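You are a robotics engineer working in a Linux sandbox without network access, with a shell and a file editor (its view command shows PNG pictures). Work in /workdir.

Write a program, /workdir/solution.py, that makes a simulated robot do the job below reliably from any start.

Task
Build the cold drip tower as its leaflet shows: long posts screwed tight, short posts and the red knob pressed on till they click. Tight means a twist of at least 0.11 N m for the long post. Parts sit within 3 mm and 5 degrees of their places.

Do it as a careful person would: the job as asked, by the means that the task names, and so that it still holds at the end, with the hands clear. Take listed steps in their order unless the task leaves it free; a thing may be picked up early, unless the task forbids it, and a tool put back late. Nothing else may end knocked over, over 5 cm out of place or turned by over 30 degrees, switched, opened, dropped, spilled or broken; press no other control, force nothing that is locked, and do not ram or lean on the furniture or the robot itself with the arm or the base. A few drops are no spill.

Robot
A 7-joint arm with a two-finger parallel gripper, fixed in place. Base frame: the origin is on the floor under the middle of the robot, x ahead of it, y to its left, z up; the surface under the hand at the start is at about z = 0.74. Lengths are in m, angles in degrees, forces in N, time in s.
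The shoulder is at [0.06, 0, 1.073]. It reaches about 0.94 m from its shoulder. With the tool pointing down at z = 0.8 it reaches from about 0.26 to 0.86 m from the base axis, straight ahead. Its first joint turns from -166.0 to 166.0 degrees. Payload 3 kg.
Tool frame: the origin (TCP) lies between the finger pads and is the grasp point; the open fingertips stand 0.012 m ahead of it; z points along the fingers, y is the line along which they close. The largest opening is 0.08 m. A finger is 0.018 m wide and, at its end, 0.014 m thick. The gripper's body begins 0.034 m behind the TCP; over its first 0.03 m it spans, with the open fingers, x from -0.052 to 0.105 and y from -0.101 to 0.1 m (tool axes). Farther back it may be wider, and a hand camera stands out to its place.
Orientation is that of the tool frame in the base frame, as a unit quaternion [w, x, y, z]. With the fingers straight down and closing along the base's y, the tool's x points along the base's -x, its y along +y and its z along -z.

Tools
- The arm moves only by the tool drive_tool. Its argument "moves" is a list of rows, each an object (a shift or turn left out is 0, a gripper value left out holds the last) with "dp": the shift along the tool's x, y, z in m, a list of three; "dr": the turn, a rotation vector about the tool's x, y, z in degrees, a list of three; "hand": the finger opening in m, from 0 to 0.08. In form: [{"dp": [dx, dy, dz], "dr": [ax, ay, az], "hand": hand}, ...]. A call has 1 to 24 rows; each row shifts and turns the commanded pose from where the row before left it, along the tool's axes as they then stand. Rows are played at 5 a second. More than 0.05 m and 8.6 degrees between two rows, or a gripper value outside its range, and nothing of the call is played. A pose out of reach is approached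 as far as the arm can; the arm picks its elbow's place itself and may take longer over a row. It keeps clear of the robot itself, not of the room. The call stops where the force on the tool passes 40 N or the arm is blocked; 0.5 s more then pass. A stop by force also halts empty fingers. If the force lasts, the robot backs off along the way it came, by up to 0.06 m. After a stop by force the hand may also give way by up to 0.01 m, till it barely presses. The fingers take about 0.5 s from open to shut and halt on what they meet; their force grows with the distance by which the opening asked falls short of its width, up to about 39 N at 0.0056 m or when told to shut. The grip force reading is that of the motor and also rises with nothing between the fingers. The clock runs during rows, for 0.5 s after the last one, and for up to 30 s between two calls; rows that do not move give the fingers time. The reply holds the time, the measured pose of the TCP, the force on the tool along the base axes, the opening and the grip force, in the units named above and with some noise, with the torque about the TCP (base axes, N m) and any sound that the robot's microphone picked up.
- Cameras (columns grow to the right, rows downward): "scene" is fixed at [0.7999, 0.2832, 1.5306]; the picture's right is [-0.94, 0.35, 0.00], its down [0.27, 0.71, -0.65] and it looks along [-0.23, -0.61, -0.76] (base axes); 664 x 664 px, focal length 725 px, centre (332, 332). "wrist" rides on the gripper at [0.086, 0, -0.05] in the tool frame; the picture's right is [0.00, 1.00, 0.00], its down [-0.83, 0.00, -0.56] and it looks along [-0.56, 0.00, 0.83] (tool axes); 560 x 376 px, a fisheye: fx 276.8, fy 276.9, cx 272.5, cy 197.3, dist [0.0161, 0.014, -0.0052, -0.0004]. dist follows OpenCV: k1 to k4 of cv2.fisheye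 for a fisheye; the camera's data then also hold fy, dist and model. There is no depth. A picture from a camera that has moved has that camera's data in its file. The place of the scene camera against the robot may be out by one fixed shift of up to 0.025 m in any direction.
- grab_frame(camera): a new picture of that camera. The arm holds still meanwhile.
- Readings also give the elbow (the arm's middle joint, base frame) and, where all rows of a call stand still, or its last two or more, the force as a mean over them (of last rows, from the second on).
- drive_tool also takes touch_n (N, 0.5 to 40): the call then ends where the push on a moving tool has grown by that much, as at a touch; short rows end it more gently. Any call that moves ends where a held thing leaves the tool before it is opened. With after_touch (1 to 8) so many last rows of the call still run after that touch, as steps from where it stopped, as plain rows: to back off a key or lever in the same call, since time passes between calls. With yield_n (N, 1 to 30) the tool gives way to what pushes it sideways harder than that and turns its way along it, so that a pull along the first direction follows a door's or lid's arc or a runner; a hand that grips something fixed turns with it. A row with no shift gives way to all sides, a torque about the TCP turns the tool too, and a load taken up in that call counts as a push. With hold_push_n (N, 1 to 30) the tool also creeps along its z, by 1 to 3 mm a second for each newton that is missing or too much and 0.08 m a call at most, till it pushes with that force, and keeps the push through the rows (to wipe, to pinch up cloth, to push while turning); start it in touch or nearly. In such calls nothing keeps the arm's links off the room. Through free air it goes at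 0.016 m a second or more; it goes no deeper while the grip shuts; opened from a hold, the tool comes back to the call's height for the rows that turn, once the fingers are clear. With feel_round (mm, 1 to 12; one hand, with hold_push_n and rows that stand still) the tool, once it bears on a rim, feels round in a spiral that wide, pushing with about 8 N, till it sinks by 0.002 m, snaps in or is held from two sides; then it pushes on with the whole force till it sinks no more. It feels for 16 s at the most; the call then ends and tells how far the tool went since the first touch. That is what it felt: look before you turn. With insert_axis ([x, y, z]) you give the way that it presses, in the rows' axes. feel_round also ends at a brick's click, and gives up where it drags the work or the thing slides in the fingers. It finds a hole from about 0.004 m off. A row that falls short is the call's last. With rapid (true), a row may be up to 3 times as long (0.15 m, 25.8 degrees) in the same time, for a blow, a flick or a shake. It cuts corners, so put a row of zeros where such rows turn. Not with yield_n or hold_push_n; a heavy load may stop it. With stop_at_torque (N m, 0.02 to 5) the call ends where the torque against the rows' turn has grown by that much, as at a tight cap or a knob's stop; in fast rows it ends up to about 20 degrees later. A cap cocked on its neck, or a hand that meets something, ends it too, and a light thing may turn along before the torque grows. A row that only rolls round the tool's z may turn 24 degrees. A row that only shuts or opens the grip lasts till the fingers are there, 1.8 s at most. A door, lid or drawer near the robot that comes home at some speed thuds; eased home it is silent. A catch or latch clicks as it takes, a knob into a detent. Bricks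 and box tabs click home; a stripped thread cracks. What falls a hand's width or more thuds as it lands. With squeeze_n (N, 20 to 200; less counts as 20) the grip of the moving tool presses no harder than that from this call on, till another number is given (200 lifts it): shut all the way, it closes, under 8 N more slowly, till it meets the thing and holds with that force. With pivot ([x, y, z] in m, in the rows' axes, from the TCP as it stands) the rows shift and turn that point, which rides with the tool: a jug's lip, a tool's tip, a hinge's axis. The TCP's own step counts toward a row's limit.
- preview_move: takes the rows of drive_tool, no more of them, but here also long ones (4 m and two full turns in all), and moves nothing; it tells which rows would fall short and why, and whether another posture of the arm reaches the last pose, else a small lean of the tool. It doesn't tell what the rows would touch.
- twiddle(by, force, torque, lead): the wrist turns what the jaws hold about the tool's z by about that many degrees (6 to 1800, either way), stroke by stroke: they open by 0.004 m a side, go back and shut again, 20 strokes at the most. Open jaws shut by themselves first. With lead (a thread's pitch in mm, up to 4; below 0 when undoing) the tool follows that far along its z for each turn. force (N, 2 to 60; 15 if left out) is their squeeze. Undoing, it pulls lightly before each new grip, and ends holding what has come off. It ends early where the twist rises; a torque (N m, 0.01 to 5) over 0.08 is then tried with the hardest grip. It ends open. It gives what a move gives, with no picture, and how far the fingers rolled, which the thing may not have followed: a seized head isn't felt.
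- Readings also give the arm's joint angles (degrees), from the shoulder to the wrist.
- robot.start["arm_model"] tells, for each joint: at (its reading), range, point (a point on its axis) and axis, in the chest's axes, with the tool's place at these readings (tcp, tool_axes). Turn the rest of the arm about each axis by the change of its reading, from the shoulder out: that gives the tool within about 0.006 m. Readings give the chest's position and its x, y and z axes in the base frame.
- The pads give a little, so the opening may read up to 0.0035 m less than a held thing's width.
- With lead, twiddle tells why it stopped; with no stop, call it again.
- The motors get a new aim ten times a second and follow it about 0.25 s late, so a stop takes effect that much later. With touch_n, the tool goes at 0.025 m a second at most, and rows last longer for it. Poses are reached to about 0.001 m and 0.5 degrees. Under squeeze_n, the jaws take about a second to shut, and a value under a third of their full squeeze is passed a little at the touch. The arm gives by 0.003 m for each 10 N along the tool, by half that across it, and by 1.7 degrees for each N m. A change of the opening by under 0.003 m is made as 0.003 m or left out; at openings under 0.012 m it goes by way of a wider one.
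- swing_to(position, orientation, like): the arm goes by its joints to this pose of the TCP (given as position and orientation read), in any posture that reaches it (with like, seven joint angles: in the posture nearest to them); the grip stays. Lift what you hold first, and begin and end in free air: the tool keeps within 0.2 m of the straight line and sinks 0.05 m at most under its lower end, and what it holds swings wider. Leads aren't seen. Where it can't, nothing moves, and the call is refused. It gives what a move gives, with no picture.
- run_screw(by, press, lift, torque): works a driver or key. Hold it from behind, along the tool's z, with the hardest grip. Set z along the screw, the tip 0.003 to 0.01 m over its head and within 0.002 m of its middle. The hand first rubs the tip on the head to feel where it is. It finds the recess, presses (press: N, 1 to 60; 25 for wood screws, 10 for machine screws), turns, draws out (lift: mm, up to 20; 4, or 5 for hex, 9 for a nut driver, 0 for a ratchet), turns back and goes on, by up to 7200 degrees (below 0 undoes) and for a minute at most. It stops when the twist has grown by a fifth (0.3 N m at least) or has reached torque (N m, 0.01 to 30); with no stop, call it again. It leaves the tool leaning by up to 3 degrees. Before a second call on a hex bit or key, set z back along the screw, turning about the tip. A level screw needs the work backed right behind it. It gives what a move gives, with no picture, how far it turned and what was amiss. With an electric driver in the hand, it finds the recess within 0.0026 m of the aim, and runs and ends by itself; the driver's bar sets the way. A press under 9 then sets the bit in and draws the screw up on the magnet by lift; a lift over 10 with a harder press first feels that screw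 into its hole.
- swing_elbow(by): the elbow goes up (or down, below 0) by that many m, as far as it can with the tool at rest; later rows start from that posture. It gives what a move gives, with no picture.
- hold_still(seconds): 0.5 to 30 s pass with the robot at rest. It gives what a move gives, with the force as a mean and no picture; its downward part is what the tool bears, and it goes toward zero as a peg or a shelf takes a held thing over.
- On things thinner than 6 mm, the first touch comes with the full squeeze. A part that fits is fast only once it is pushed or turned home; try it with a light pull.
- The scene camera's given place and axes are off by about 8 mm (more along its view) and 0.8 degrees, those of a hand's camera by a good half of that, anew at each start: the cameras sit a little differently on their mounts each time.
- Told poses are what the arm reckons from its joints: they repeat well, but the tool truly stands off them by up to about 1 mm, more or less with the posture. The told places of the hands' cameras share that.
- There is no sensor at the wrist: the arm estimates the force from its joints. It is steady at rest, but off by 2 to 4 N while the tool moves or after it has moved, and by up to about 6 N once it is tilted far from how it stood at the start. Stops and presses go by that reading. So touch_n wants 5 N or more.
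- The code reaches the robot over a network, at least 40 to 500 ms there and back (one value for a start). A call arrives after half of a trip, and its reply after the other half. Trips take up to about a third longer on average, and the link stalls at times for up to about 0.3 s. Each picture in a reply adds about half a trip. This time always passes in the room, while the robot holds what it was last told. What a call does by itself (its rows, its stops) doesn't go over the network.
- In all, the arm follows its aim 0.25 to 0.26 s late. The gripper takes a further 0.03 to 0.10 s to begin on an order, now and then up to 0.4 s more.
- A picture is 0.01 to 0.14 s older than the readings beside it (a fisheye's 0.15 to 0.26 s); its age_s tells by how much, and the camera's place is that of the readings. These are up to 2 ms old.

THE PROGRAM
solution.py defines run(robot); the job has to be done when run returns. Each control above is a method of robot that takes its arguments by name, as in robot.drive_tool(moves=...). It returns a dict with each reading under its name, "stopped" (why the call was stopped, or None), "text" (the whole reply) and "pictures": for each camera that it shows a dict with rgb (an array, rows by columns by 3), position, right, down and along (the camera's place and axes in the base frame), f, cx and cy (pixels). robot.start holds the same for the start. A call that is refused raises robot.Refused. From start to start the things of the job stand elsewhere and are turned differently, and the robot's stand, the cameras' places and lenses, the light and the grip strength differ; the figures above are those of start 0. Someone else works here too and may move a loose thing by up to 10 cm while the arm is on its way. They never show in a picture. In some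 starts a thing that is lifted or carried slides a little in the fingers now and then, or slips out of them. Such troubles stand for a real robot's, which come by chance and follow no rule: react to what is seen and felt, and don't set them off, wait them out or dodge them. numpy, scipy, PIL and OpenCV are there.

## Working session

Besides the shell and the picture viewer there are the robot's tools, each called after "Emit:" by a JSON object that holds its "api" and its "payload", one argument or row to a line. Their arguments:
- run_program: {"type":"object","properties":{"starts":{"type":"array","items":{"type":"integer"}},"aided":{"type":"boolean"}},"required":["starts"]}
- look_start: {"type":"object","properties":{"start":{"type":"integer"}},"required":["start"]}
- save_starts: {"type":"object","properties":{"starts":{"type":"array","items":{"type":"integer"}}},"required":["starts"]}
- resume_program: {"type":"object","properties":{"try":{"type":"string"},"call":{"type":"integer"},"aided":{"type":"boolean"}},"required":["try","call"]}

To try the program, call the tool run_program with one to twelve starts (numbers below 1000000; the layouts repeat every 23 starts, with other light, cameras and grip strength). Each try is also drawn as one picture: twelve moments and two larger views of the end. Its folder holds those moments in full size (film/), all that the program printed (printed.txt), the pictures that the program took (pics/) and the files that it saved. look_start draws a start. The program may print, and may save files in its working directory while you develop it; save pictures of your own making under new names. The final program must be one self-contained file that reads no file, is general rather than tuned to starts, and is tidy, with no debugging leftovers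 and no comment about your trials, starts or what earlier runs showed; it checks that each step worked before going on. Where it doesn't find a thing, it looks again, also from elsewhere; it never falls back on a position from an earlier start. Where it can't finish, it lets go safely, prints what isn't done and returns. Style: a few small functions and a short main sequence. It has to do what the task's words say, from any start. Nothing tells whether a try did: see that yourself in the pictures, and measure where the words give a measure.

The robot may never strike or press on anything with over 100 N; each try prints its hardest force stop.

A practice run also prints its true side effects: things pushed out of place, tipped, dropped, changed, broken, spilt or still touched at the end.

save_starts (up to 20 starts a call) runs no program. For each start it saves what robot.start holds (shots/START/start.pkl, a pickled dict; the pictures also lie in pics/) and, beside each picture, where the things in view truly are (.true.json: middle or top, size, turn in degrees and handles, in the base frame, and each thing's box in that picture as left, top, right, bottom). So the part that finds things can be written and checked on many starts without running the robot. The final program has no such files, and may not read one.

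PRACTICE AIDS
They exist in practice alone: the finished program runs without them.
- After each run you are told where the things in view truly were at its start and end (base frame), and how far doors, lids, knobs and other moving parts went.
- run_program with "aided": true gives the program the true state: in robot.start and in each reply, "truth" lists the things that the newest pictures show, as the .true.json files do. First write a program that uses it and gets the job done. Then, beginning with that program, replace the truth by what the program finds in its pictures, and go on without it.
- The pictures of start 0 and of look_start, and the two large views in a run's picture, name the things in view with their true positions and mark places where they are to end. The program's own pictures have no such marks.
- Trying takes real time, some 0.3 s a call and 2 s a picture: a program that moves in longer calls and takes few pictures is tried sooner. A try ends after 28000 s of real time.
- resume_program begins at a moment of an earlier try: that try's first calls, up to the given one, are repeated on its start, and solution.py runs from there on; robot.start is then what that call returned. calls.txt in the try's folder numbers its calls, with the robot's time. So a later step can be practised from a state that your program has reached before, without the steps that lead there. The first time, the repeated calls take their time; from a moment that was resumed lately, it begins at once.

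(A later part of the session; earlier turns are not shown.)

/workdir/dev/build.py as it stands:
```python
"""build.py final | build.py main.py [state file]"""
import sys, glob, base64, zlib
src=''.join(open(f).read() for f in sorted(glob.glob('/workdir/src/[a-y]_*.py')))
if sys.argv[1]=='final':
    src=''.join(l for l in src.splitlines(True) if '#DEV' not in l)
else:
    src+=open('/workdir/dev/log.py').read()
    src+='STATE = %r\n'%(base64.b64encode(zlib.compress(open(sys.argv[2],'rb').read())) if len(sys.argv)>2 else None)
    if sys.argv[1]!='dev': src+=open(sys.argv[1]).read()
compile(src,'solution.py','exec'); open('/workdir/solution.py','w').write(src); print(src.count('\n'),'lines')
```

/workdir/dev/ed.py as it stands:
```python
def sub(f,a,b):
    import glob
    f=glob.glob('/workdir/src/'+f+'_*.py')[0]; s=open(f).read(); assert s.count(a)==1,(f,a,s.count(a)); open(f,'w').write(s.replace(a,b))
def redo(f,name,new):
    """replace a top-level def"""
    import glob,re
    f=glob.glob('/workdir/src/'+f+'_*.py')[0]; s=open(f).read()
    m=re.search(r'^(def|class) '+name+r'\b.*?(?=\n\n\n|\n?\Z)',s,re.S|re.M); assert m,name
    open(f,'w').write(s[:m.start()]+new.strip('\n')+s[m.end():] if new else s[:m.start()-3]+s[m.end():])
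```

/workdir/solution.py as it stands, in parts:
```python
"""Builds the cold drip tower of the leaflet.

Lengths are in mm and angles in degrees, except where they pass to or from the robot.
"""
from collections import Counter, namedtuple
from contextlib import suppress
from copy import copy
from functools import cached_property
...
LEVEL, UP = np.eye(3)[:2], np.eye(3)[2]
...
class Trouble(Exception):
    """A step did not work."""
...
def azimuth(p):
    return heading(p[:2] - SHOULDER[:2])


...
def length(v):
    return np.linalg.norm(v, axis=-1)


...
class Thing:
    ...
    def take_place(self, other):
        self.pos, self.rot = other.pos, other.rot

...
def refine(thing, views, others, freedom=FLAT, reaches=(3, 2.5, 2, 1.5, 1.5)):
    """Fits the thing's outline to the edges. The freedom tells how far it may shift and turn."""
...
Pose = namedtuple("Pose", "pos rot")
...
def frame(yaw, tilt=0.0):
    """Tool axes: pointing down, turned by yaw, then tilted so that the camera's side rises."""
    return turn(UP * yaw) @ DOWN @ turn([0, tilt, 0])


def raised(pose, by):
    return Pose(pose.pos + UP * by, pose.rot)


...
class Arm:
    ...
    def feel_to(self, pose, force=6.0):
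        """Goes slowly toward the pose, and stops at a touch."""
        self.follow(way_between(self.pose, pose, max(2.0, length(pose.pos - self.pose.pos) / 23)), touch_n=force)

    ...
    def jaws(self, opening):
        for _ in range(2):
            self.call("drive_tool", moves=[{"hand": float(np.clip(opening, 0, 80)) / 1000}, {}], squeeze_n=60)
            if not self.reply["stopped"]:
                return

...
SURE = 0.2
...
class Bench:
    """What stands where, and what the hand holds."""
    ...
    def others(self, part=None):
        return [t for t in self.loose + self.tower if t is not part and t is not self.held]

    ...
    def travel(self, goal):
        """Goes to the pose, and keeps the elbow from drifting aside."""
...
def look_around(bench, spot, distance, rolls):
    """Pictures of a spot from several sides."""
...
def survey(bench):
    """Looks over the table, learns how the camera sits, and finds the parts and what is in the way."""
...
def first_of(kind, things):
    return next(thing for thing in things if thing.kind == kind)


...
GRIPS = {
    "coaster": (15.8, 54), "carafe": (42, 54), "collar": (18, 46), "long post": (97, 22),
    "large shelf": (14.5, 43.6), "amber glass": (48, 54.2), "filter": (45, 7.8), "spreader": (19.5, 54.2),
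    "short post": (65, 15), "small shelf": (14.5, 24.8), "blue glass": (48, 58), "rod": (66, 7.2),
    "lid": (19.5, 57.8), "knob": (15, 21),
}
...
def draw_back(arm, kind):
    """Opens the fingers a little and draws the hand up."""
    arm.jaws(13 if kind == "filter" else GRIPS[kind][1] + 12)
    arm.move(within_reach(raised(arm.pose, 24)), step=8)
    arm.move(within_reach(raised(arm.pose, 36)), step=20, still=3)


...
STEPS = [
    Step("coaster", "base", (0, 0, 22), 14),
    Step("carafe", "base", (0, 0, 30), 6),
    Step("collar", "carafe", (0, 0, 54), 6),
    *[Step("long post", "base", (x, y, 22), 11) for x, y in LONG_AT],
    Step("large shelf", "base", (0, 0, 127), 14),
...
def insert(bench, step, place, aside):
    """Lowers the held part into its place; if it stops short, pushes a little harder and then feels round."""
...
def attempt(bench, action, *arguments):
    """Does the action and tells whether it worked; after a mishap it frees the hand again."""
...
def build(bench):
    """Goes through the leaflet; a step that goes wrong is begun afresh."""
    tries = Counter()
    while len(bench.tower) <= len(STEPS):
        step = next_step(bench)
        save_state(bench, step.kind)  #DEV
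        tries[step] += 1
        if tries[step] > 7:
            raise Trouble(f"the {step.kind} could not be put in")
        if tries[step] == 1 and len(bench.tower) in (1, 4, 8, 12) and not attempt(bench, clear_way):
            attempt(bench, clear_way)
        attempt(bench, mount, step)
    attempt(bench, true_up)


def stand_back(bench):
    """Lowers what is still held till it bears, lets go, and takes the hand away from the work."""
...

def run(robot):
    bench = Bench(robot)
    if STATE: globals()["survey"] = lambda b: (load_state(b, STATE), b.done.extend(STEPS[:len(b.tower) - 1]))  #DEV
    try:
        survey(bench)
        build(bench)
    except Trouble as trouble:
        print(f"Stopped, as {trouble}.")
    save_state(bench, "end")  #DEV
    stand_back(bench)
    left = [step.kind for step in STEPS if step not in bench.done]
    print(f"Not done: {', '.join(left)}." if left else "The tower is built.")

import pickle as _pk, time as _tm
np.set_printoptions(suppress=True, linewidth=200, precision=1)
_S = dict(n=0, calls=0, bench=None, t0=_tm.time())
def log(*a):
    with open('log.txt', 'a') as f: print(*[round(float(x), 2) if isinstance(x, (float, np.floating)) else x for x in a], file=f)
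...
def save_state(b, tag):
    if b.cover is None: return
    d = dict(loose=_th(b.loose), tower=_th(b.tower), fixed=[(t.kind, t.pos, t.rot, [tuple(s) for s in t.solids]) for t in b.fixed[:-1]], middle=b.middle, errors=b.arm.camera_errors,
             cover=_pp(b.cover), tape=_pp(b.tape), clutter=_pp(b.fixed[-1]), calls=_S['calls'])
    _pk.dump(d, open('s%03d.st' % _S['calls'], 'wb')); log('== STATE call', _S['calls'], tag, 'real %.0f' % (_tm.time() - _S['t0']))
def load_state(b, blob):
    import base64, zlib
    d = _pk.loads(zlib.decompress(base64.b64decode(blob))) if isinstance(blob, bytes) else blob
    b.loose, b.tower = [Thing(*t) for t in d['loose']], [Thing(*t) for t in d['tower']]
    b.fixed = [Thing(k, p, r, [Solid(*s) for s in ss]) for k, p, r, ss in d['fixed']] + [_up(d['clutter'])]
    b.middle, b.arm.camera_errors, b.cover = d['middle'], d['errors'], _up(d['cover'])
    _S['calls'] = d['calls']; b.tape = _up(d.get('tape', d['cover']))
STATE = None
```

Emit:
{"api": "run_program", "payload": {
  "starts": [433,435,436,437,438,439]
}}

```text
start 433: the program ran to its end; ended at 1144 s after 513 calls; force stops 0; side effects: none; picture: runs/053_start433/film.png
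truly, at the start (base frame, m): drip tower base middle [0.606, 0.094, 0.758], turned 1.0 degrees; cork coaster middle [0.743, 0.046, 0.744], turned 167.0 degrees; glass carafe middle [0.454, 0.256, 0.77], turned 13.0 degrees; carafe collar middle [0.575, 0.234, 0.748], turned -62.0 degrees; large shelf middle [0.663, -0.092, 0.75], turned -106.0 degrees; amber grounds glass middle [0.55, 0.311, 0.768], turned 6.0 degrees; filter disc middle [0.722, 0.157, 0.761], turned 87.0 degrees; spreader dish middle [0.747, 0.429, 0.747], turned -33.0 degrees; small shelf middle [0.764, 0.296, 0.745], turned -100.0 degrees; blue water glass middle [0.619, 0.474, 0.768], turned -140.0 degrees; valve rod middle [0.702, -0.215, 0.781], turned -59.0 degrees; water glass lid middle [0.411, -0.027, 0.747], turned -33.0 degrees; long post middle [0.828, -0.022, 0.799], turned 80.0 degrees; long post middle [0.875, -0.03, 0.799], turned 90.0 degrees; long post middle [0.863, -0.118, 0.799], turned 95.0 degrees; long post middle [0.876, -0.2, 0.799], turned 92.0 degrees
truly, at the end (base frame, m): drip tower base middle [0.605, 0.093, 0.758], turned 1.0 degrees; cork coaster middle [0.605, 0.093, 0.766], turned -132.0 degrees; glass carafe middle [0.605, 0.094, 0.8], turned -15.0 degrees; large shelf middle [0.606, 0.094, 0.878], turned -88.0 degrees; amber grounds glass middle [0.606, 0.093, 0.885], turned -21.0 degrees; spreader dish middle [0.607, 0.093, 0.915], turned -151.0 degrees; small shelf middle [0.606, 0.093, 0.946], turned 2.0 degrees; blue water glass middle [0.605, 0.093, 0.963], turned -153.0 degrees; water glass lid middle [0.605, 0.093, 0.992], turned -16.0 degrees; long post middle [0.655, 0.146, 0.822], turned 142.0 degrees; long post middle [0.553, 0.143, 0.822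], turned 128.0 degrees; long post middle [0.555, 0.041, 0.822], turned 103.0 degrees; long post middle [0.657, 0.044, 0.822], turned -141.0 degrees; short post middle [0.571, 0.126, 0.916], turned 175.0 degrees; short post middle [0.637, 0.128, 0.916], turned 112.0 degrees; short post middle [0.574, 0.06, 0.916], turned 115.0 degrees
The tower is built.

start 435: the program ran to its end; ended at 1383 s after 547 calls; force stops 0; side effects: none; picture: runs/053_start435/film.png
truly, at the start (base frame, m): drip tower base middle [0.616, -0.066, 0.758], turned -78.0 degrees; cork coaster middle [0.448, 0.07, 0.744], turned 40.0 degrees; glass carafe middle [0.466, -0.109, 0.77], turned -33.0 degrees; carafe collar middle [0.619, 0.29, 0.748], turned 162.0 degrees; large shelf middle [0.661, -0.269, 0.75], turned -90.0 degrees; amber grounds glass middle [0.589, 0.071, 0.768], turned 160.0 degrees; filter disc middle [0.493, -0.025, 0.761], turned 113.0 degrees; spreader dish middle [0.491, 0.179, 0.747], turned 54.0 degrees; small shelf middle [0.701, 0.193, 0.745], turned 0.0 degrees; blue water glass middle [0.755, -0.045, 0.768], turned 89.0 degrees; valve rod middle [0.594, -0.39, 0.781], turned -117.0 degrees; water glass lid middle [0.713, -0.487, 0.747], turned 170.0 degrees; long post middle [0.819, -0.223, 0.799], turned 108.0 degrees; long post middle [0.766, -0.236, 0.799], turned 92.0 degrees; long post middle [0.877, -0.251, 0.799], turned 117.0 degrees; long post middle [0.784, -0.368, 0.799], turned 79.0 degrees
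truly, at the end (base frame, m): drip tower base middle [0.615, -0.065, 0.758], turned -78.0 degrees; cork coaster middle [0.616, -0.065, 0.766], turned 22.0 degrees; glass carafe middle [0.615, -0.065, 0.8], turned -66.0 degrees; large shelf middle [0.615, -0.065, 0.878], turned -78.0 degrees; amber grounds glass middle [0.615, -0.065, 0.885], turned -98.0 degrees; spreader dish middle [0.615, -0.065, 0.915], turned 7.0 degrees; small shelf middle [0.615, -0.064, 0.946], turned -77.0 degrees; blue water glass middle [0.616, -0.065, 0.963], turned 87.0 degrees; water glass lid middle [0.617, -0.065, 0.992], turned -147.0 degrees; long post middle [0.555, -0.026, 0.822], turned 121.0 degrees; long post middle [0.654, -0.004, 0.822], turned 113.0 degrees; long post middle [0.676, -0.104, 0.822], turned -122.0 degrees; long post middle [0.576, -0.125, 0.822], turned 111.0 degrees; short post middle [0.64, -0.026, 0.916], turned 122.0 degrees; short post middle [0.654, -0.09, 0.916], turned 65.0 degrees; short post middle [0.576, -0.04, 0.916], turned 79.0 degrees
A mishap: a part has slipped from the fingers.
A mishap: a part has slipped from the fingers.
The tower is built.

start 436: the program ran to its end; ended at 1149 s after 494 calls; force stops 0; side effects: none; picture: runs/053_start436/film.png
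truly, at the start (base frame, m): drip tower base middle [0.665, 0.1, 0.758], turned -91.0 degrees; cork coaster middle [0.558, 0.539, 0.744], turned 88.0 degrees; glass carafe middle [0.453, 0.232, 0.77], turned 109.0 degrees; carafe collar middle [0.453, 0.448, 0.748], turned -53.0 degrees; large shelf middle [0.642, -0.067, 0.75], turned 75.0 degrees; amber grounds glass middle [0.364, 0.387, 0.768], turned 64.0 degrees; filter disc middle [0.559, 0.385, 0.761], turned -155.0 degrees; spreader dish middle [0.697, 0.378, 0.747], turned -50.0 degrees; small shelf middle [0.736, 0.259, 0.745], turned -75.0 degrees; blue water glass middle [0.603, 0.246, 0.768], turned 100.0 degrees; valve rod middle [0.575, -0.191, 0.781], turned -84.0 degrees; water glass lid middle [0.84, -0.232, 0.747], turned 23.0 degrees; long post middle [0.799, -0.021, 0.799], turned 117.0 degrees; long post middle [0.813, -0.075, 0.799], turned 57.0 degrees; long post middle [0.713, -0.186, 0.799], turned 103.0 degrees; long post middle [0.782, -0.161, 0.799], turned 64.0 degrees
truly, at the end (base frame, m): drip tower base middle [0.665, 0.1, 0.758], turned -92.0 degrees; cork coaster middle [0.664, 0.101, 0.766], turned 55.0 degrees; glass carafe middle [0.664, 0.101, 0.8], turned 90.0 degrees; large shelf middle [0.666, 0.1, 0.878], turned 88.0 degrees; amber grounds glass middle [0.666, 0.1, 0.885], turned 16.0 degrees; spreader dish middle [0.667, 0.1, 0.915], turned -67.0 degrees; small shelf middle [0.666, 0.099, 0.946], turned 178.0 degrees; blue water glass middle [0.665, 0.099, 0.963], turned -142.0 degrees; water glass lid middle [0.665, 0.099, 0.992], turned 47.0 degrees; long post middle [0.612, 0.05, 0.822], turned 42.0 degrees; long post middle [0.718, 0.149, 0.822], turned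 137.0 degrees; long post middle [0.616, 0.152, 0.822], turned 97.0 degrees; short post middle [0.7, 0.131, 0.916], turned 121.0 degrees; short post middle [0.632, 0.068, 0.916], turned 53.0 degrees; short post middle [0.634, 0.134, 0.916], turned 1.0 degrees; valve knob middle [0.665, 0.098, 1.01], turned -172.0 degrees
A mishap: a part has slipped from the fingers.
A mishap: a part has slipped from the fingers.
A mishap: the lid has slipped from the fingers.
The tower is built.

start 437: the program ran to its end; ended at 1257 s after 476 calls; force stops 0; side effects: none; picture: runs/053_start437/film.png
truly, at the start (base frame, m): drip tower base middle [0.671, -0.379, 0.758], turned -158.0 degrees; cork coaster middle [0.617, -0.199, 0.744], turned 122.0 degrees; glass carafe middle [0.845, -0.137, 0.77], turned 42.0 degrees; carafe collar middle [0.544, -0.128, 0.748], turned 129.0 degrees; large shelf middle [0.491, -0.478, 0.75], turned -124.0 degrees; amber grounds glass middle [0.644, -0.005, 0.768], turned -137.0 degrees; filter disc middle [0.881, -0.058, 0.761], turned -140.0 degrees; spreader dish middle [0.749, -0.262, 0.747], turned -50.0 degrees; small shelf middle [0.831, -0.301, 0.745], turned -135.0 degrees; blue water glass middle [0.736, -0.166, 0.768], turned -129.0 degrees; valve rod middle [0.324, -0.416, 0.781], turned -105.0 degrees; water glass lid middle [0.383, -0.567, 0.747], turned 8.0 degrees; long post middle [0.622, -0.538, 0.799], turned 71.0 degrees; long post middle [0.594, -0.578, 0.799], turned 49.0 degrees; long post middle [0.539, -0.619, 0.799], turned 23.0 degrees; long post middle [0.466, -0.632, 0.799], turned 49.0 degrees
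truly, at the end (base frame, m): drip tower base middle [0.671, -0.379, 0.758], turned -158.0 degrees; cork coaster middle [0.671, -0.379, 0.766], turned 114.0 degrees; glass carafe middle [0.671, -0.379, 0.8], turned 18.0 degrees; large shelf middle [0.67, -0.378, 0.878], turned -68.0 degrees; amber grounds glass middle [0.669, -0.378, 0.885], turned -175.0 degrees; spreader dish middle [0.67, -0.378, 0.915], turned -163.0 degrees; small shelf middle [0.67, -0.379, 0.946], turned 112.0 degrees; blue water glass middle [0.67, -0.379, 0.963], turned -152.0 degrees; water glass lid middle [0.67, -0.379, 0.992], turned 31.0 degrees; long post middle [0.642, -0.445, 0.822], turned 13.0 degrees; long post middle [0.604, -0.35, 0.822], turned 50.0 degrees; long post middle [0.699, -0.313, 0.822], turned 94.0 degrees; short post middle [0.627, -0.36, 0.916], turned 50.0 degrees; short post middle [0.651, -0.421, 0.916], turned 79.0 degrees; short post middle [0.688, -0.336, 0.916], turned -64.0 degrees; valve knob middle [0.67, -0.378, 1.01], turned 124.0 degrees
The tower is built.

start 438: the program ran to its end; ended at 1278 s after 544 calls; force stops 0; side effects: none; picture: runs/053_start438/film.png
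truly, at the start (base frame, m): drip tower base middle [0.612, 0.177, 0.758], turned 82.0 degrees; cork coaster middle [0.574, 0.514, 0.744], turned -96.0 degrees; glass carafe middle [0.404, 0.071, 0.77], turned 121.0 degrees; carafe collar middle [0.637, 0.35, 0.748], turned 136.0 degrees; large shelf middle [0.667, -0.052, 0.75], turned -87.0 degrees; amber grounds glass middle [0.475, 0.171, 0.768], turned 178.0 degrees; filter disc middle [0.561, 0.362, 0.761], turned -109.0 degrees; spreader dish middle [0.754, 0.436, 0.747], turned -25.0 degrees; small shelf middle [0.734, 0.331, 0.745], turned -90.0 degrees; blue water glass middle [0.772, 0.535, 0.768], turned 87.0 degrees; valve rod middle [0.654, -0.163, 0.781], turned -90.0 degrees; water glass lid middle [0.855, -0.083, 0.747], turned 110.0 degrees; long post middle [0.774, 0.115, 0.799], turned 107.0 degrees; long post middle [0.785, 0.061, 0.799], turned 110.0 degrees; long post middle [0.769, -0.015, 0.799], turned 91.0 degrees; long post middle [0.87, -0.151, 0.799], turned 93.0 degrees
truly, at the end (base frame, m): drip tower base middle [0.613, 0.174, 0.758], turned 80.0 degrees; cork coaster middle [0.613, 0.174, 0.766], turned -122.0 degrees; glass carafe middle [0.614, 0.173, 0.8], turned 157.0 degrees; large shelf middle [0.612, 0.174, 0.878], turned -100.0 degrees; amber grounds glass middle [0.612, 0.173, 0.885], turned -117.0 degrees; spreader dish middle [0.612, 0.172, 0.915], turned 10.0 degrees; small shelf middle [0.613, 0.173, 0.946], turned -10.0 degrees; blue water glass middle [0.614, 0.174, 0.963], turned -27.0 degrees; water glass lid middle [0.613, 0.173, 0.992], turned 133.0 degrees; long post middle [0.554, 0.132, 0.822], turned 111.0 degrees; long post middle [0.572, 0.233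, 0.822], turned -148.0 degrees; long post middle [0.672, 0.215, 0.822], turned 113.0 degrees; long post middle [0.654, 0.115, 0.822], turned 134.0 degrees; short post middle [0.639, 0.136, 0.916], turned -63.0 degrees; short post middle [0.574, 0.147, 0.916], turned 56.0 degrees; short post middle [0.586, 0.212, 0.916], turned 11.0 degrees
A mishap: the spreader did not come between the fingers.
The tower is built.

start 439: the program ran to its end; ended at 1248 s after 545 calls; force stops 0; side effects: none; picture: runs/053_start439/film.png
truly, at the start (base frame, m): drip tower base middle [0.741, 0.221, 0.758], turned -155.0 degrees; cork coaster middle [0.571, 0.263, 0.744], turned 116.0 degrees; glass carafe middle [0.581, 0.578, 0.77], turned 124.0 degrees; carafe collar middle [0.581, 0.345, 0.748], turned -83.0 degrees; large shelf middle [0.68, 0.02, 0.75], turned -95.0 degrees; amber grounds glass middle [0.699, 0.614, 0.768], turned -17.0 degrees; filter disc middle [0.447, 0.371, 0.761], turned 0.0 degrees; spreader dish middle [0.74, 0.514, 0.747], turned -152.0 degrees; small shelf middle [0.798, 0.386, 0.745], turned -92.0 degrees; blue water glass middle [0.686, 0.403, 0.768], turned 146.0 degrees; valve rod middle [0.63, -0.102, 0.781], turned -70.0 degrees; water glass lid middle [0.61, -0.22, 0.747], turned -42.0 degrees; long post middle [0.811, 0.072, 0.799], turned 117.0 degrees; long post middle [0.778, -0.036, 0.799], turned 85.0 degrees; long post middle [0.857, -0.026, 0.799], turned 86.0 degrees; long post middle [0.784, 0.008, 0.799], turned 73.0 degrees
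truly, at the end (base frame, m): drip tower base middle [0.741, 0.22, 0.758], turned -155.0 degrees; cork coaster middle [0.741, 0.22, 0.766], turned 112.0 degrees; glass carafe middle [0.741, 0.22, 0.8], turned 90.0 degrees; large shelf middle [0.741, 0.22, 0.878], turned -155.0 degrees; amber grounds glass middle [0.741, 0.219, 0.885], turned 159.0 degrees; spreader dish middle [0.741, 0.219, 0.915], turned 98.0 degrees; small shelf middle [0.742, 0.22, 0.946], turned 25.0 degrees; blue water glass middle [0.742, 0.219, 0.963], turned 110.0 degrees; water glass lid middle [0.741, 0.219, 0.992], turned -1.0 degrees; long post middle [0.809, 0.196, 0.822], turned 102.0 degrees; long post middle [0.673, 0.244, 0.822], turned 134.0 degrees; long post middle [0.716, 0.152, 0.822], turned 77.0 degrees; short post middle [0.756, 0.264, 0.916], turned 92.0 degrees; short post middle [0.785, 0.204, 0.916], turned -158.0 degrees; short post middle [0.697, 0.235, 0.916], turned 7.0 degrees; short post middle [0.725, 0.176, 0.916], turned 98.0 degrees
A mishap: the rod leans.
The tower is built.
```

```bash
cd /workdir; for r in 438 439; do echo == $r; grep -n -B14 -A12 "TROUBLE" runs/053_start$r/log.txt | cut -c1-190; done; echo; grep -n " tower " runs/053_start438/log.txt | cut -c1-110 | head -30; grep -h " true \|EASE" runs/053_start43*/log.txt | cut -c1-130
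```

```text
== 438
296-    view 75
297-  grip 0.54 0.54 0.54 [-0.  -0.1  0.3]
298-    #260 t755 drive {'moves': 11, 'touch_n': 6.0} [443.6 492.8 759.7] F [-1.2, -1.6, 1.8] w 52.8  stopped in row 8: the force on the tool changed by as much as was asked; the commanded p
299-  down [ 0.2 -0.7  0.4]
300-    #261 t757 drive {'moves': 2} [443.5 492.8 759.6] F [-1.2, -1.6, 1.2] w 66.6  
301-    view 76
302-  set 0.53 [-0.4 -0.7  0. ]
303-take spreader [ 52.2 624.3 759.5  45.    0.    0. ] 53.26
304-    #266 t765 drive {'moves': 2} [442.5 493.5 820. ] F [-1.3, -1.2, 2.1] w 76.8  
305-    view 77
306-  seen 0.59 [ 0.4 -0.3  0. ]
307-    #269 t770 drive {'moves': 8, 'touch_n': 7} [442.4 492.9 759.6] F [0.8, -0.4, 0.1] w 76.8  
308-    view 78
309-  at [-0.3 -0.3  0.1] 0.05 [ 0.2 -2.5 -0. ]
310:  TROUBLE the spreader did not come between the fingers
311-    #271 t771 drive {'moves': 2} [442.4 492.9 759.7] F [0.9, -0.4, 0.1] w 79.7  
312-    #273 t774 drive {'moves': 2} [442.  493.2 828.9] F [1.8, -1.4, 0.2] w 79.7  
313-    view 79
314-    view 80
315-    view 81
316-  AGAIN spreader [(0, 0.5, array([356., 500., 747.]), 0), (1, 0.32, array([252., 647., 764.]), 35), (3, 0.2, array([609., 231., 889.]), 176)]
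317-    #281 t795 swing {'by': 0.3} [362.7 506.8 838.3] F [0.7, -0.4, 0.1] w 79.7  
318-    view 82
319-    view 83
320-    view 84
321-  CLOSER 0.49 [356.6 500.4 747.5] 0
322-== STATE call 288 spreader real 686
== 439
477-== STATE call 424 lid real 908
478-    view 117
479-    view 118
480-  tower 0.62 [-0.1  0.1] -0.49
481-  rod 0.73 [0.2 0.1 0. ] [-1.8 -3.  -0.1] 3.44
482-    #429 t1018 drive {'moves': 2} [ 742.2  221.6 1048.8] F [0.8, -0.4, -0.6] w 79.8  
483-    view 119
484-    view 120
485-    view 121
486-  AGAIN rod [(0, 0.35, array([705., 155., 782.]), 0), (1, 0.44, array([701., 348., 945.]), 54), (2, 0.13, array([785., 280., 803.]), 0), (3, 0.1, array([826., 249., 918.]), 0), (4, 0.49,
487-    view 122
488-    view 123
489-    view 124
490-  CLOSER 0.51 [741.8 218.3 974.5] 4
491:  TROUBLE the rod leans
492-    #442 t1052 drive {'moves': 2} [ 733.2  222.1 1066.1] F [0.1, -0.6, -0.6] w 79.8  
493-== STATE call 443 rod real 946
494-take rod [  17.7  713.9 1004.9   30.3    4.9   -2.6] 0.99
495-    #445 t1061 drive {'moves': 2} [ 740.9  216.4 1065.2] F [-0.7, 0.7, -0.5] w 17.1  
496-    view 125
497-  seen 0.67 [-0.9  0.5 -0. ]
498-    #448 t1064 drive {'moves': 7, 'touch_n': 7} [ 740.4  216.3 1005.6] F [-1.1, -0.7, -0.2] w 17.1  
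499-    view 126
500-  at [ 0.4 -0.2  0.7] 0.63 [0.3 0.4 0. ]
501-    #450 t1066 drive {'moves': 2} [ 740.4  216.3 1005.7] F [-1.1, -0.7, -0.2] w 7.0  
502-    view 127
503-  shut 0.46 [-0.7  0.  -0.1]

52:  tower 0.49 [0.4 0.1] -0.04
57:  tower 0.6 [-0.4  0. ] 0.15
73:  tower 0.6 [-0.  -0.1] -0.03
78:  tower 0.63 [-0.1 -0.2] 0.01
94:  tower 0.6 [0.1 0.1] -0.02
100:  tower 0.66 [-0.2 -0.1] -0.09
116:  tower 0.72 [ 0.  -0.6] 0.04
123:  tower 0.63 [ 0.2 -0.5] -0.42
139:  tower 0.61 [0.4 0.6] -0.02
146:  tower 0.6 [-0.3 -1.1] 0.21
162:  tower 0.58 [0.1 1. ] 0.05
169:  tower 0.65 [ 0.1 -0.3] 0.29
204:  tower 0.57 [-0.6  0.2] -0.26
211:  tower 0.8 [-0.3 -0.4] 0.07
227:  tower 0.63 [ 0.5 -0.5] -0.14
237:  tower 0.63 [ 0.5 -1.3] -1.48
253:  tower 0.62 [ 0.2 -0.4] 0.09
258:  tower 0.67 [ 0.  -0.1] -0.0
274:  tower 0.66 [-0.2  0.1] 0.08
280:  tower 0.66 [ 0.2 -0.2] -0.11
336:  tower 0.64 [0.1 0.2] -0.07
342:  tower 0.65 [-0.1  0. ] 0.09
359:  tower 0.78 [-0.   0.1] 0.03
365:  tower 0.76 [-0.2 -0.1] 0.04
383:  tower 0.56 [0.1 0.1] 0.02
389:  tower 0.57 [ 0.1 -0.2] 0.08
407:  tower 0.5 [0.1 0.3] -0.1
413:  tower 0.52 [-0.4 -0.3] -0.51
431:  tower 0.85 [0.2 0.3] 0.06
437:  tower 0.85 [-0.2 -0.1] -0.09
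  true base 0.59 [604.   92.9 739.9] [-1.3 -0.5 -0.1]
  true lid 0.68 [605.4  94.3 984.5] [-1.   0.  -0.4]
  true knob 0.68 [ 605.6   94.6 1002.6] [-0.2  0.2  0.3]
  EASE
  true base 0.57 [604.   92.8 739.7] [-0.  -0.1 -0.1]
  true lid 0.67 [604.   93.2 984.5] [-1.4 -1.  -0. ]
  true knob 0.69 [ 604.2   92.9 1002.6] [-1.4 -1.7  0. ]
  true base 0.57 [615.4 -65.  740. ] [ 0.6 -1.2 -0. ]
  true lid 0.57 [616.4 -64.7 984.4] [ 0.8 -0.6 -0.6]
  true knob 0.54 [ 616.3  -64.8 1002.5] [ 0.8 -0.9  0.2]
  true base 0.58 [665.4  99.3 739.9] [-2.   0.6 -0.1]
  true lid 0.64 [667.4  98.6 984.5] [-1.5 -0.3 -0.5]
  true knob 0.59 [ 668.    99.  1002.7] [-0.6 -0.3  0.5]
  EASE
  true base 0.56 [665.5  99.4 739.8] [ 0.1  0.1 -0.1]
  true lid 0.61 [666.3  98.7 984.7] [-1.1  0.1  0.2]
  true knob 0.59 [ 665.6   98.7 1002.8] [-2.4 -0.3  0.2]
  true base 0.57 [ 670.2 -379.2  739.9] [ 0.7  0.4 -0.1]
  true lid 0.58 [ 669.3 -379.2  984.5] [-0.5  0.5 -0.5]
  true knob 0.62 [ 669.7 -379.  1002.6] [-0.2  0.2  0.3]
  true base 0.59 [611.7 173.5 740. ] [-0.5  0.6  0. ]
  true lid 0.6 [612.3 172.6 984.7] [-0.9 -1.3 -0.3]
  true knob 0.62 [ 613.1  173.1 1003. ] [ 0.2 -1.   0.7]
  true base 0.57 [741.  219.4 739.9] [-0.5 -0.3 -0.1]
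  true lid 0.66 [742.4 219.6 984.4] [-0.3 -0.9 -0.6]
  true knob 0.62 [ 743.   219.9 1002.6] [ 0.6 -0.6  0.3]
  EASE
  true base 0.57 [740.9 219.4 739.9] [-0.1 -0.  -0. ]
  true lid 0.65 [741.3 219.  984.2] [-1.1 -0.6 -0.2]
  true knob 0.61 [ 741.6  219.3 1002.4] [-1.5 -0.6 -0.1]
```

View /workdir/runs/053_start438/film.png

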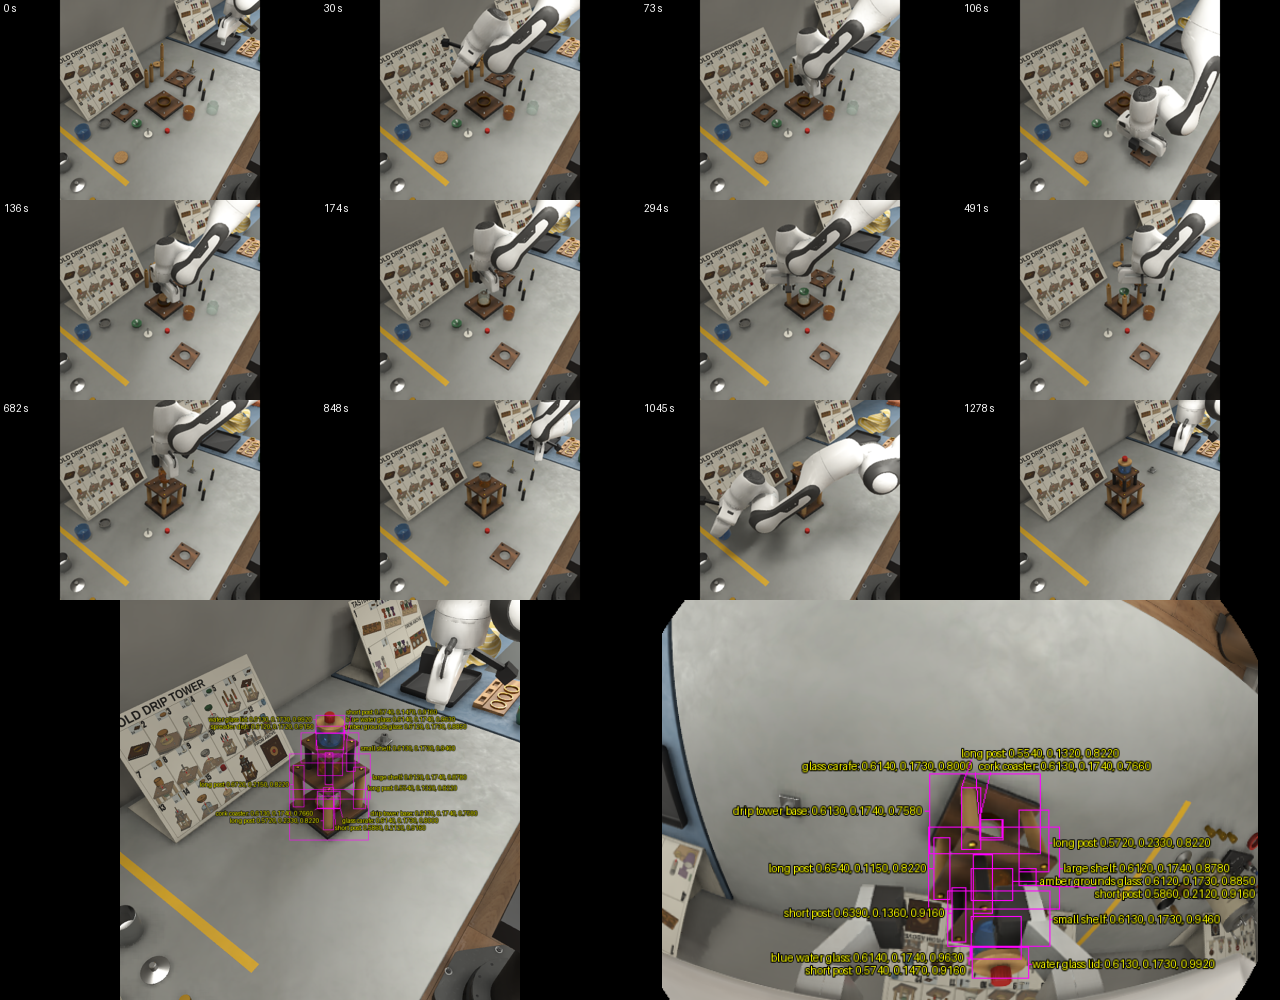

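```bash
cd /workdir && diff -r src /tmp/src_053 && python - <<'E'
import sys; sys.path.insert(0,'dev')
from ed import *
redo('f','true_up','''
def top_offset(bench):
    """Measures from three sides how far the lid and the knob stand from the middle of the base."""
    base, lid, knob = (first_of(kind, bench.tower) for kind in ("base", "lid", "knob"))
    views = look_around(bench, lid.pos - UP * 25, 200, (150, -60, 45))
    for part in (base, lid, knob):
        fit = refine(part, views, bench.others(part), (2, 2, 0.5, 0.01, 0.01, 1), (5, 4, 3, 2, 2))
        log("  true", part.kind, fit.score, fit.thing.pos, fit.thing.pos - part.pos)  #DEV
        if fit.score < SURE:
            raise Trouble(f"the {part.kind} is not to be seen in its place")
        part.take_place(fit.thing)
    return max(length((part.pos - base.pos)[:2]) for part in (lid, knob))


def true_up(bench):
    """The parts' play adds up toward the top. If the lid or the knob stands aside, eases them over the middle by the knob."""
    arm, base, knob = bench.arm, bench.tower[0], bench.tower[-1]
    for _ in range(3):
        if top_offset(bench) < 1.8:
            return
        log("  EASE")  #DEV
        pose = Pose(knob.pos + UP * GRIPS["knob"][0], frame(azimuth(knob.pos) + 45))
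        bench.travel(raised(pose, 30))
        arm.feel_to(pose)
        arm.jaws(0)
        arm.feel_to(Pose(arm.pose.pos + (base.pos - pose.pos) * [1, 1, 0], pose.rot))
        draw_back(arm, "knob")
    if top_offset(bench) > 3:
        raise Trouble("the top of the tower stands aside")
''')
sub('f','''    attempt(bench, true_up)
''','''    if not any(attempt(bench, true_up) for _ in range(2)):
        raise Trouble("the top of the tower is not seen to stand true")
''')
redo('f','run','''
def run(robot):
    bench, left = Bench(robot), []
    if STATE: globals()["survey"] = lambda b: (load_state(b, STATE), b.done.extend(STEPS[:len(b.tower) - 1]))  #DEV
    try:
        survey(bench)
        build(bench)
    except Exception as trouble:  # Whatever went wrong, the hand has to end empty and clear.
        if not isinstance(trouble, Trouble): raise  #DEV
        print(f"Stopped: {trouble}.")
        left = ["last check"]
    save_state(bench, "end")  #DEV
    stand_back(bench)
    left = [step.kind for step in STEPS if step not in bench.done] + left
    print(f"Not done: {', '.join(left)}." if left else "The tower is built.")
''')
sub('a','''"""Builds the cold drip tower of the leaflet.

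''','''"""Builds the cold drip tower of the leaflet.

The wrist camera looks over the table, and the parts are found by fitting their shapes to the pictures.
They are then mounted in the leaflet's order; each step is checked by eye, and by twist or click where
it fastens something. The main sequence is run(), at the end.

''')
E
python dev/build.py final && (python -m pyflakes solution.py 2>&1 | head); grep -n -i "log(\|DEV\|STATE\|truth\|open(\|pickle\|start [0-9]" solution.py; python - <<'E'
import ast,re
s=open('/workdir/solution.py').read(); t=ast.parse(s)
names=[]
for n in ast.walk(t):
    if isinstance(n,(ast.FunctionDef,ast.ClassDef)): names.append(n.name)
    if isinstance(n,(ast.Import,ast.ImportFrom)): names+= [a.asname or a.name for a in n.names]
for n in t.body:
    if isinstance(n,ast.Assign):
        names+=[m.id for tg in n.targets for m in ast.walk(tg) if isinstance(m,ast.Name)]
print('unused',[n for n in names if len(re.findall(r'\b'+n+r'\b',s))<2])
for f in ast.walk(t):
    if isinstance(f,ast.FunctionDef):
        st={m.id for m in ast.walk(f) if isinstance(m,ast.Name) and isinstance(m.ctx,ast.Store)}|{a.arg for a in f.args.args}
        ld={m.id for m in ast.walk(f) if isinstance(m,ast.Name) and isinstance(m.ctx,ast.Load)}
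        if st-ld-{'_','self'}: print(f.name,st-ld-{'_','self'})
print(max(map(len,s.splitlines())), sorted(((f.end_lineno-f.lineno+1,f.name) for f in ast.walk(t) if isinstance(f,ast.FunctionDef)))[-4:])
E
tail -48 solution.py
```

```text
1845 lines
python3.13: No module named pyflakes
284:        self.tone = np.log(cv2.GaussianBlur(self.rgb.astype(np.float32), (0, 0), 0.7) + 25)
unused []
screw_tight {'place'}
130 [(22, 'mount'), (23, 'curves'), (26, 'tumbled'), (27, 'rake')]
def attempt(bench, action, *arguments):
    """Does the action and tells whether it worked; after a mishap it frees the hand again."""
    try:
        action(bench, *arguments)
        return True
    except Trouble as trouble:
        print(f"A mishap: {trouble}.")
    if action is not recover and not any(attempt(bench, recover) for _ in range(3)):
        raise Trouble("a mishap could not be made good")
    return False


def build(bench):
    """Goes through the leaflet; a step that goes wrong is begun afresh."""
    tries = Counter()
    while len(bench.tower) <= len(STEPS):
        step = next_step(bench)
        tries[step] += 1
        if tries[step] > 7:
            raise Trouble(f"the {step.kind} could not be put in")
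        if tries[step] == 1 and len(bench.tower) in (1, 4, 8, 12) and not attempt(bench, clear_way):
            attempt(bench, clear_way)
        attempt(bench, mount, step)
    if not any(attempt(bench, true_up) for _ in range(2)):
        raise Trouble("the top of the tower is not seen to stand true")


def stand_back(bench):
    """Lowers what is still held till it bears, lets go, and takes the hand away from the work."""
    arm = bench.arm
    with suppress(Trouble):
        if holds(bench):
            arm.feel_to(Pose(np.r_[arm.pose.pos[:2], TABLE], arm.pose.rot))
            let_go(bench)
        bench.travel(Pose(polar(bench.middle, 370, 1080), frame(bench.middle)))


def run(robot):
    bench, left = Bench(robot), []
    try:
        survey(bench)
        build(bench)
    except Exception as trouble:  # Whatever went wrong, the hand has to end empty and clear.
        print(f"Stopped: {trouble}.")
        left = ["last check"]
    stand_back(bench)
    left = [step.kind for step in STEPS if step not in bench.done] + left
    print(f"Not done: {', '.join(left)}." if left else "The tower is built.")
```

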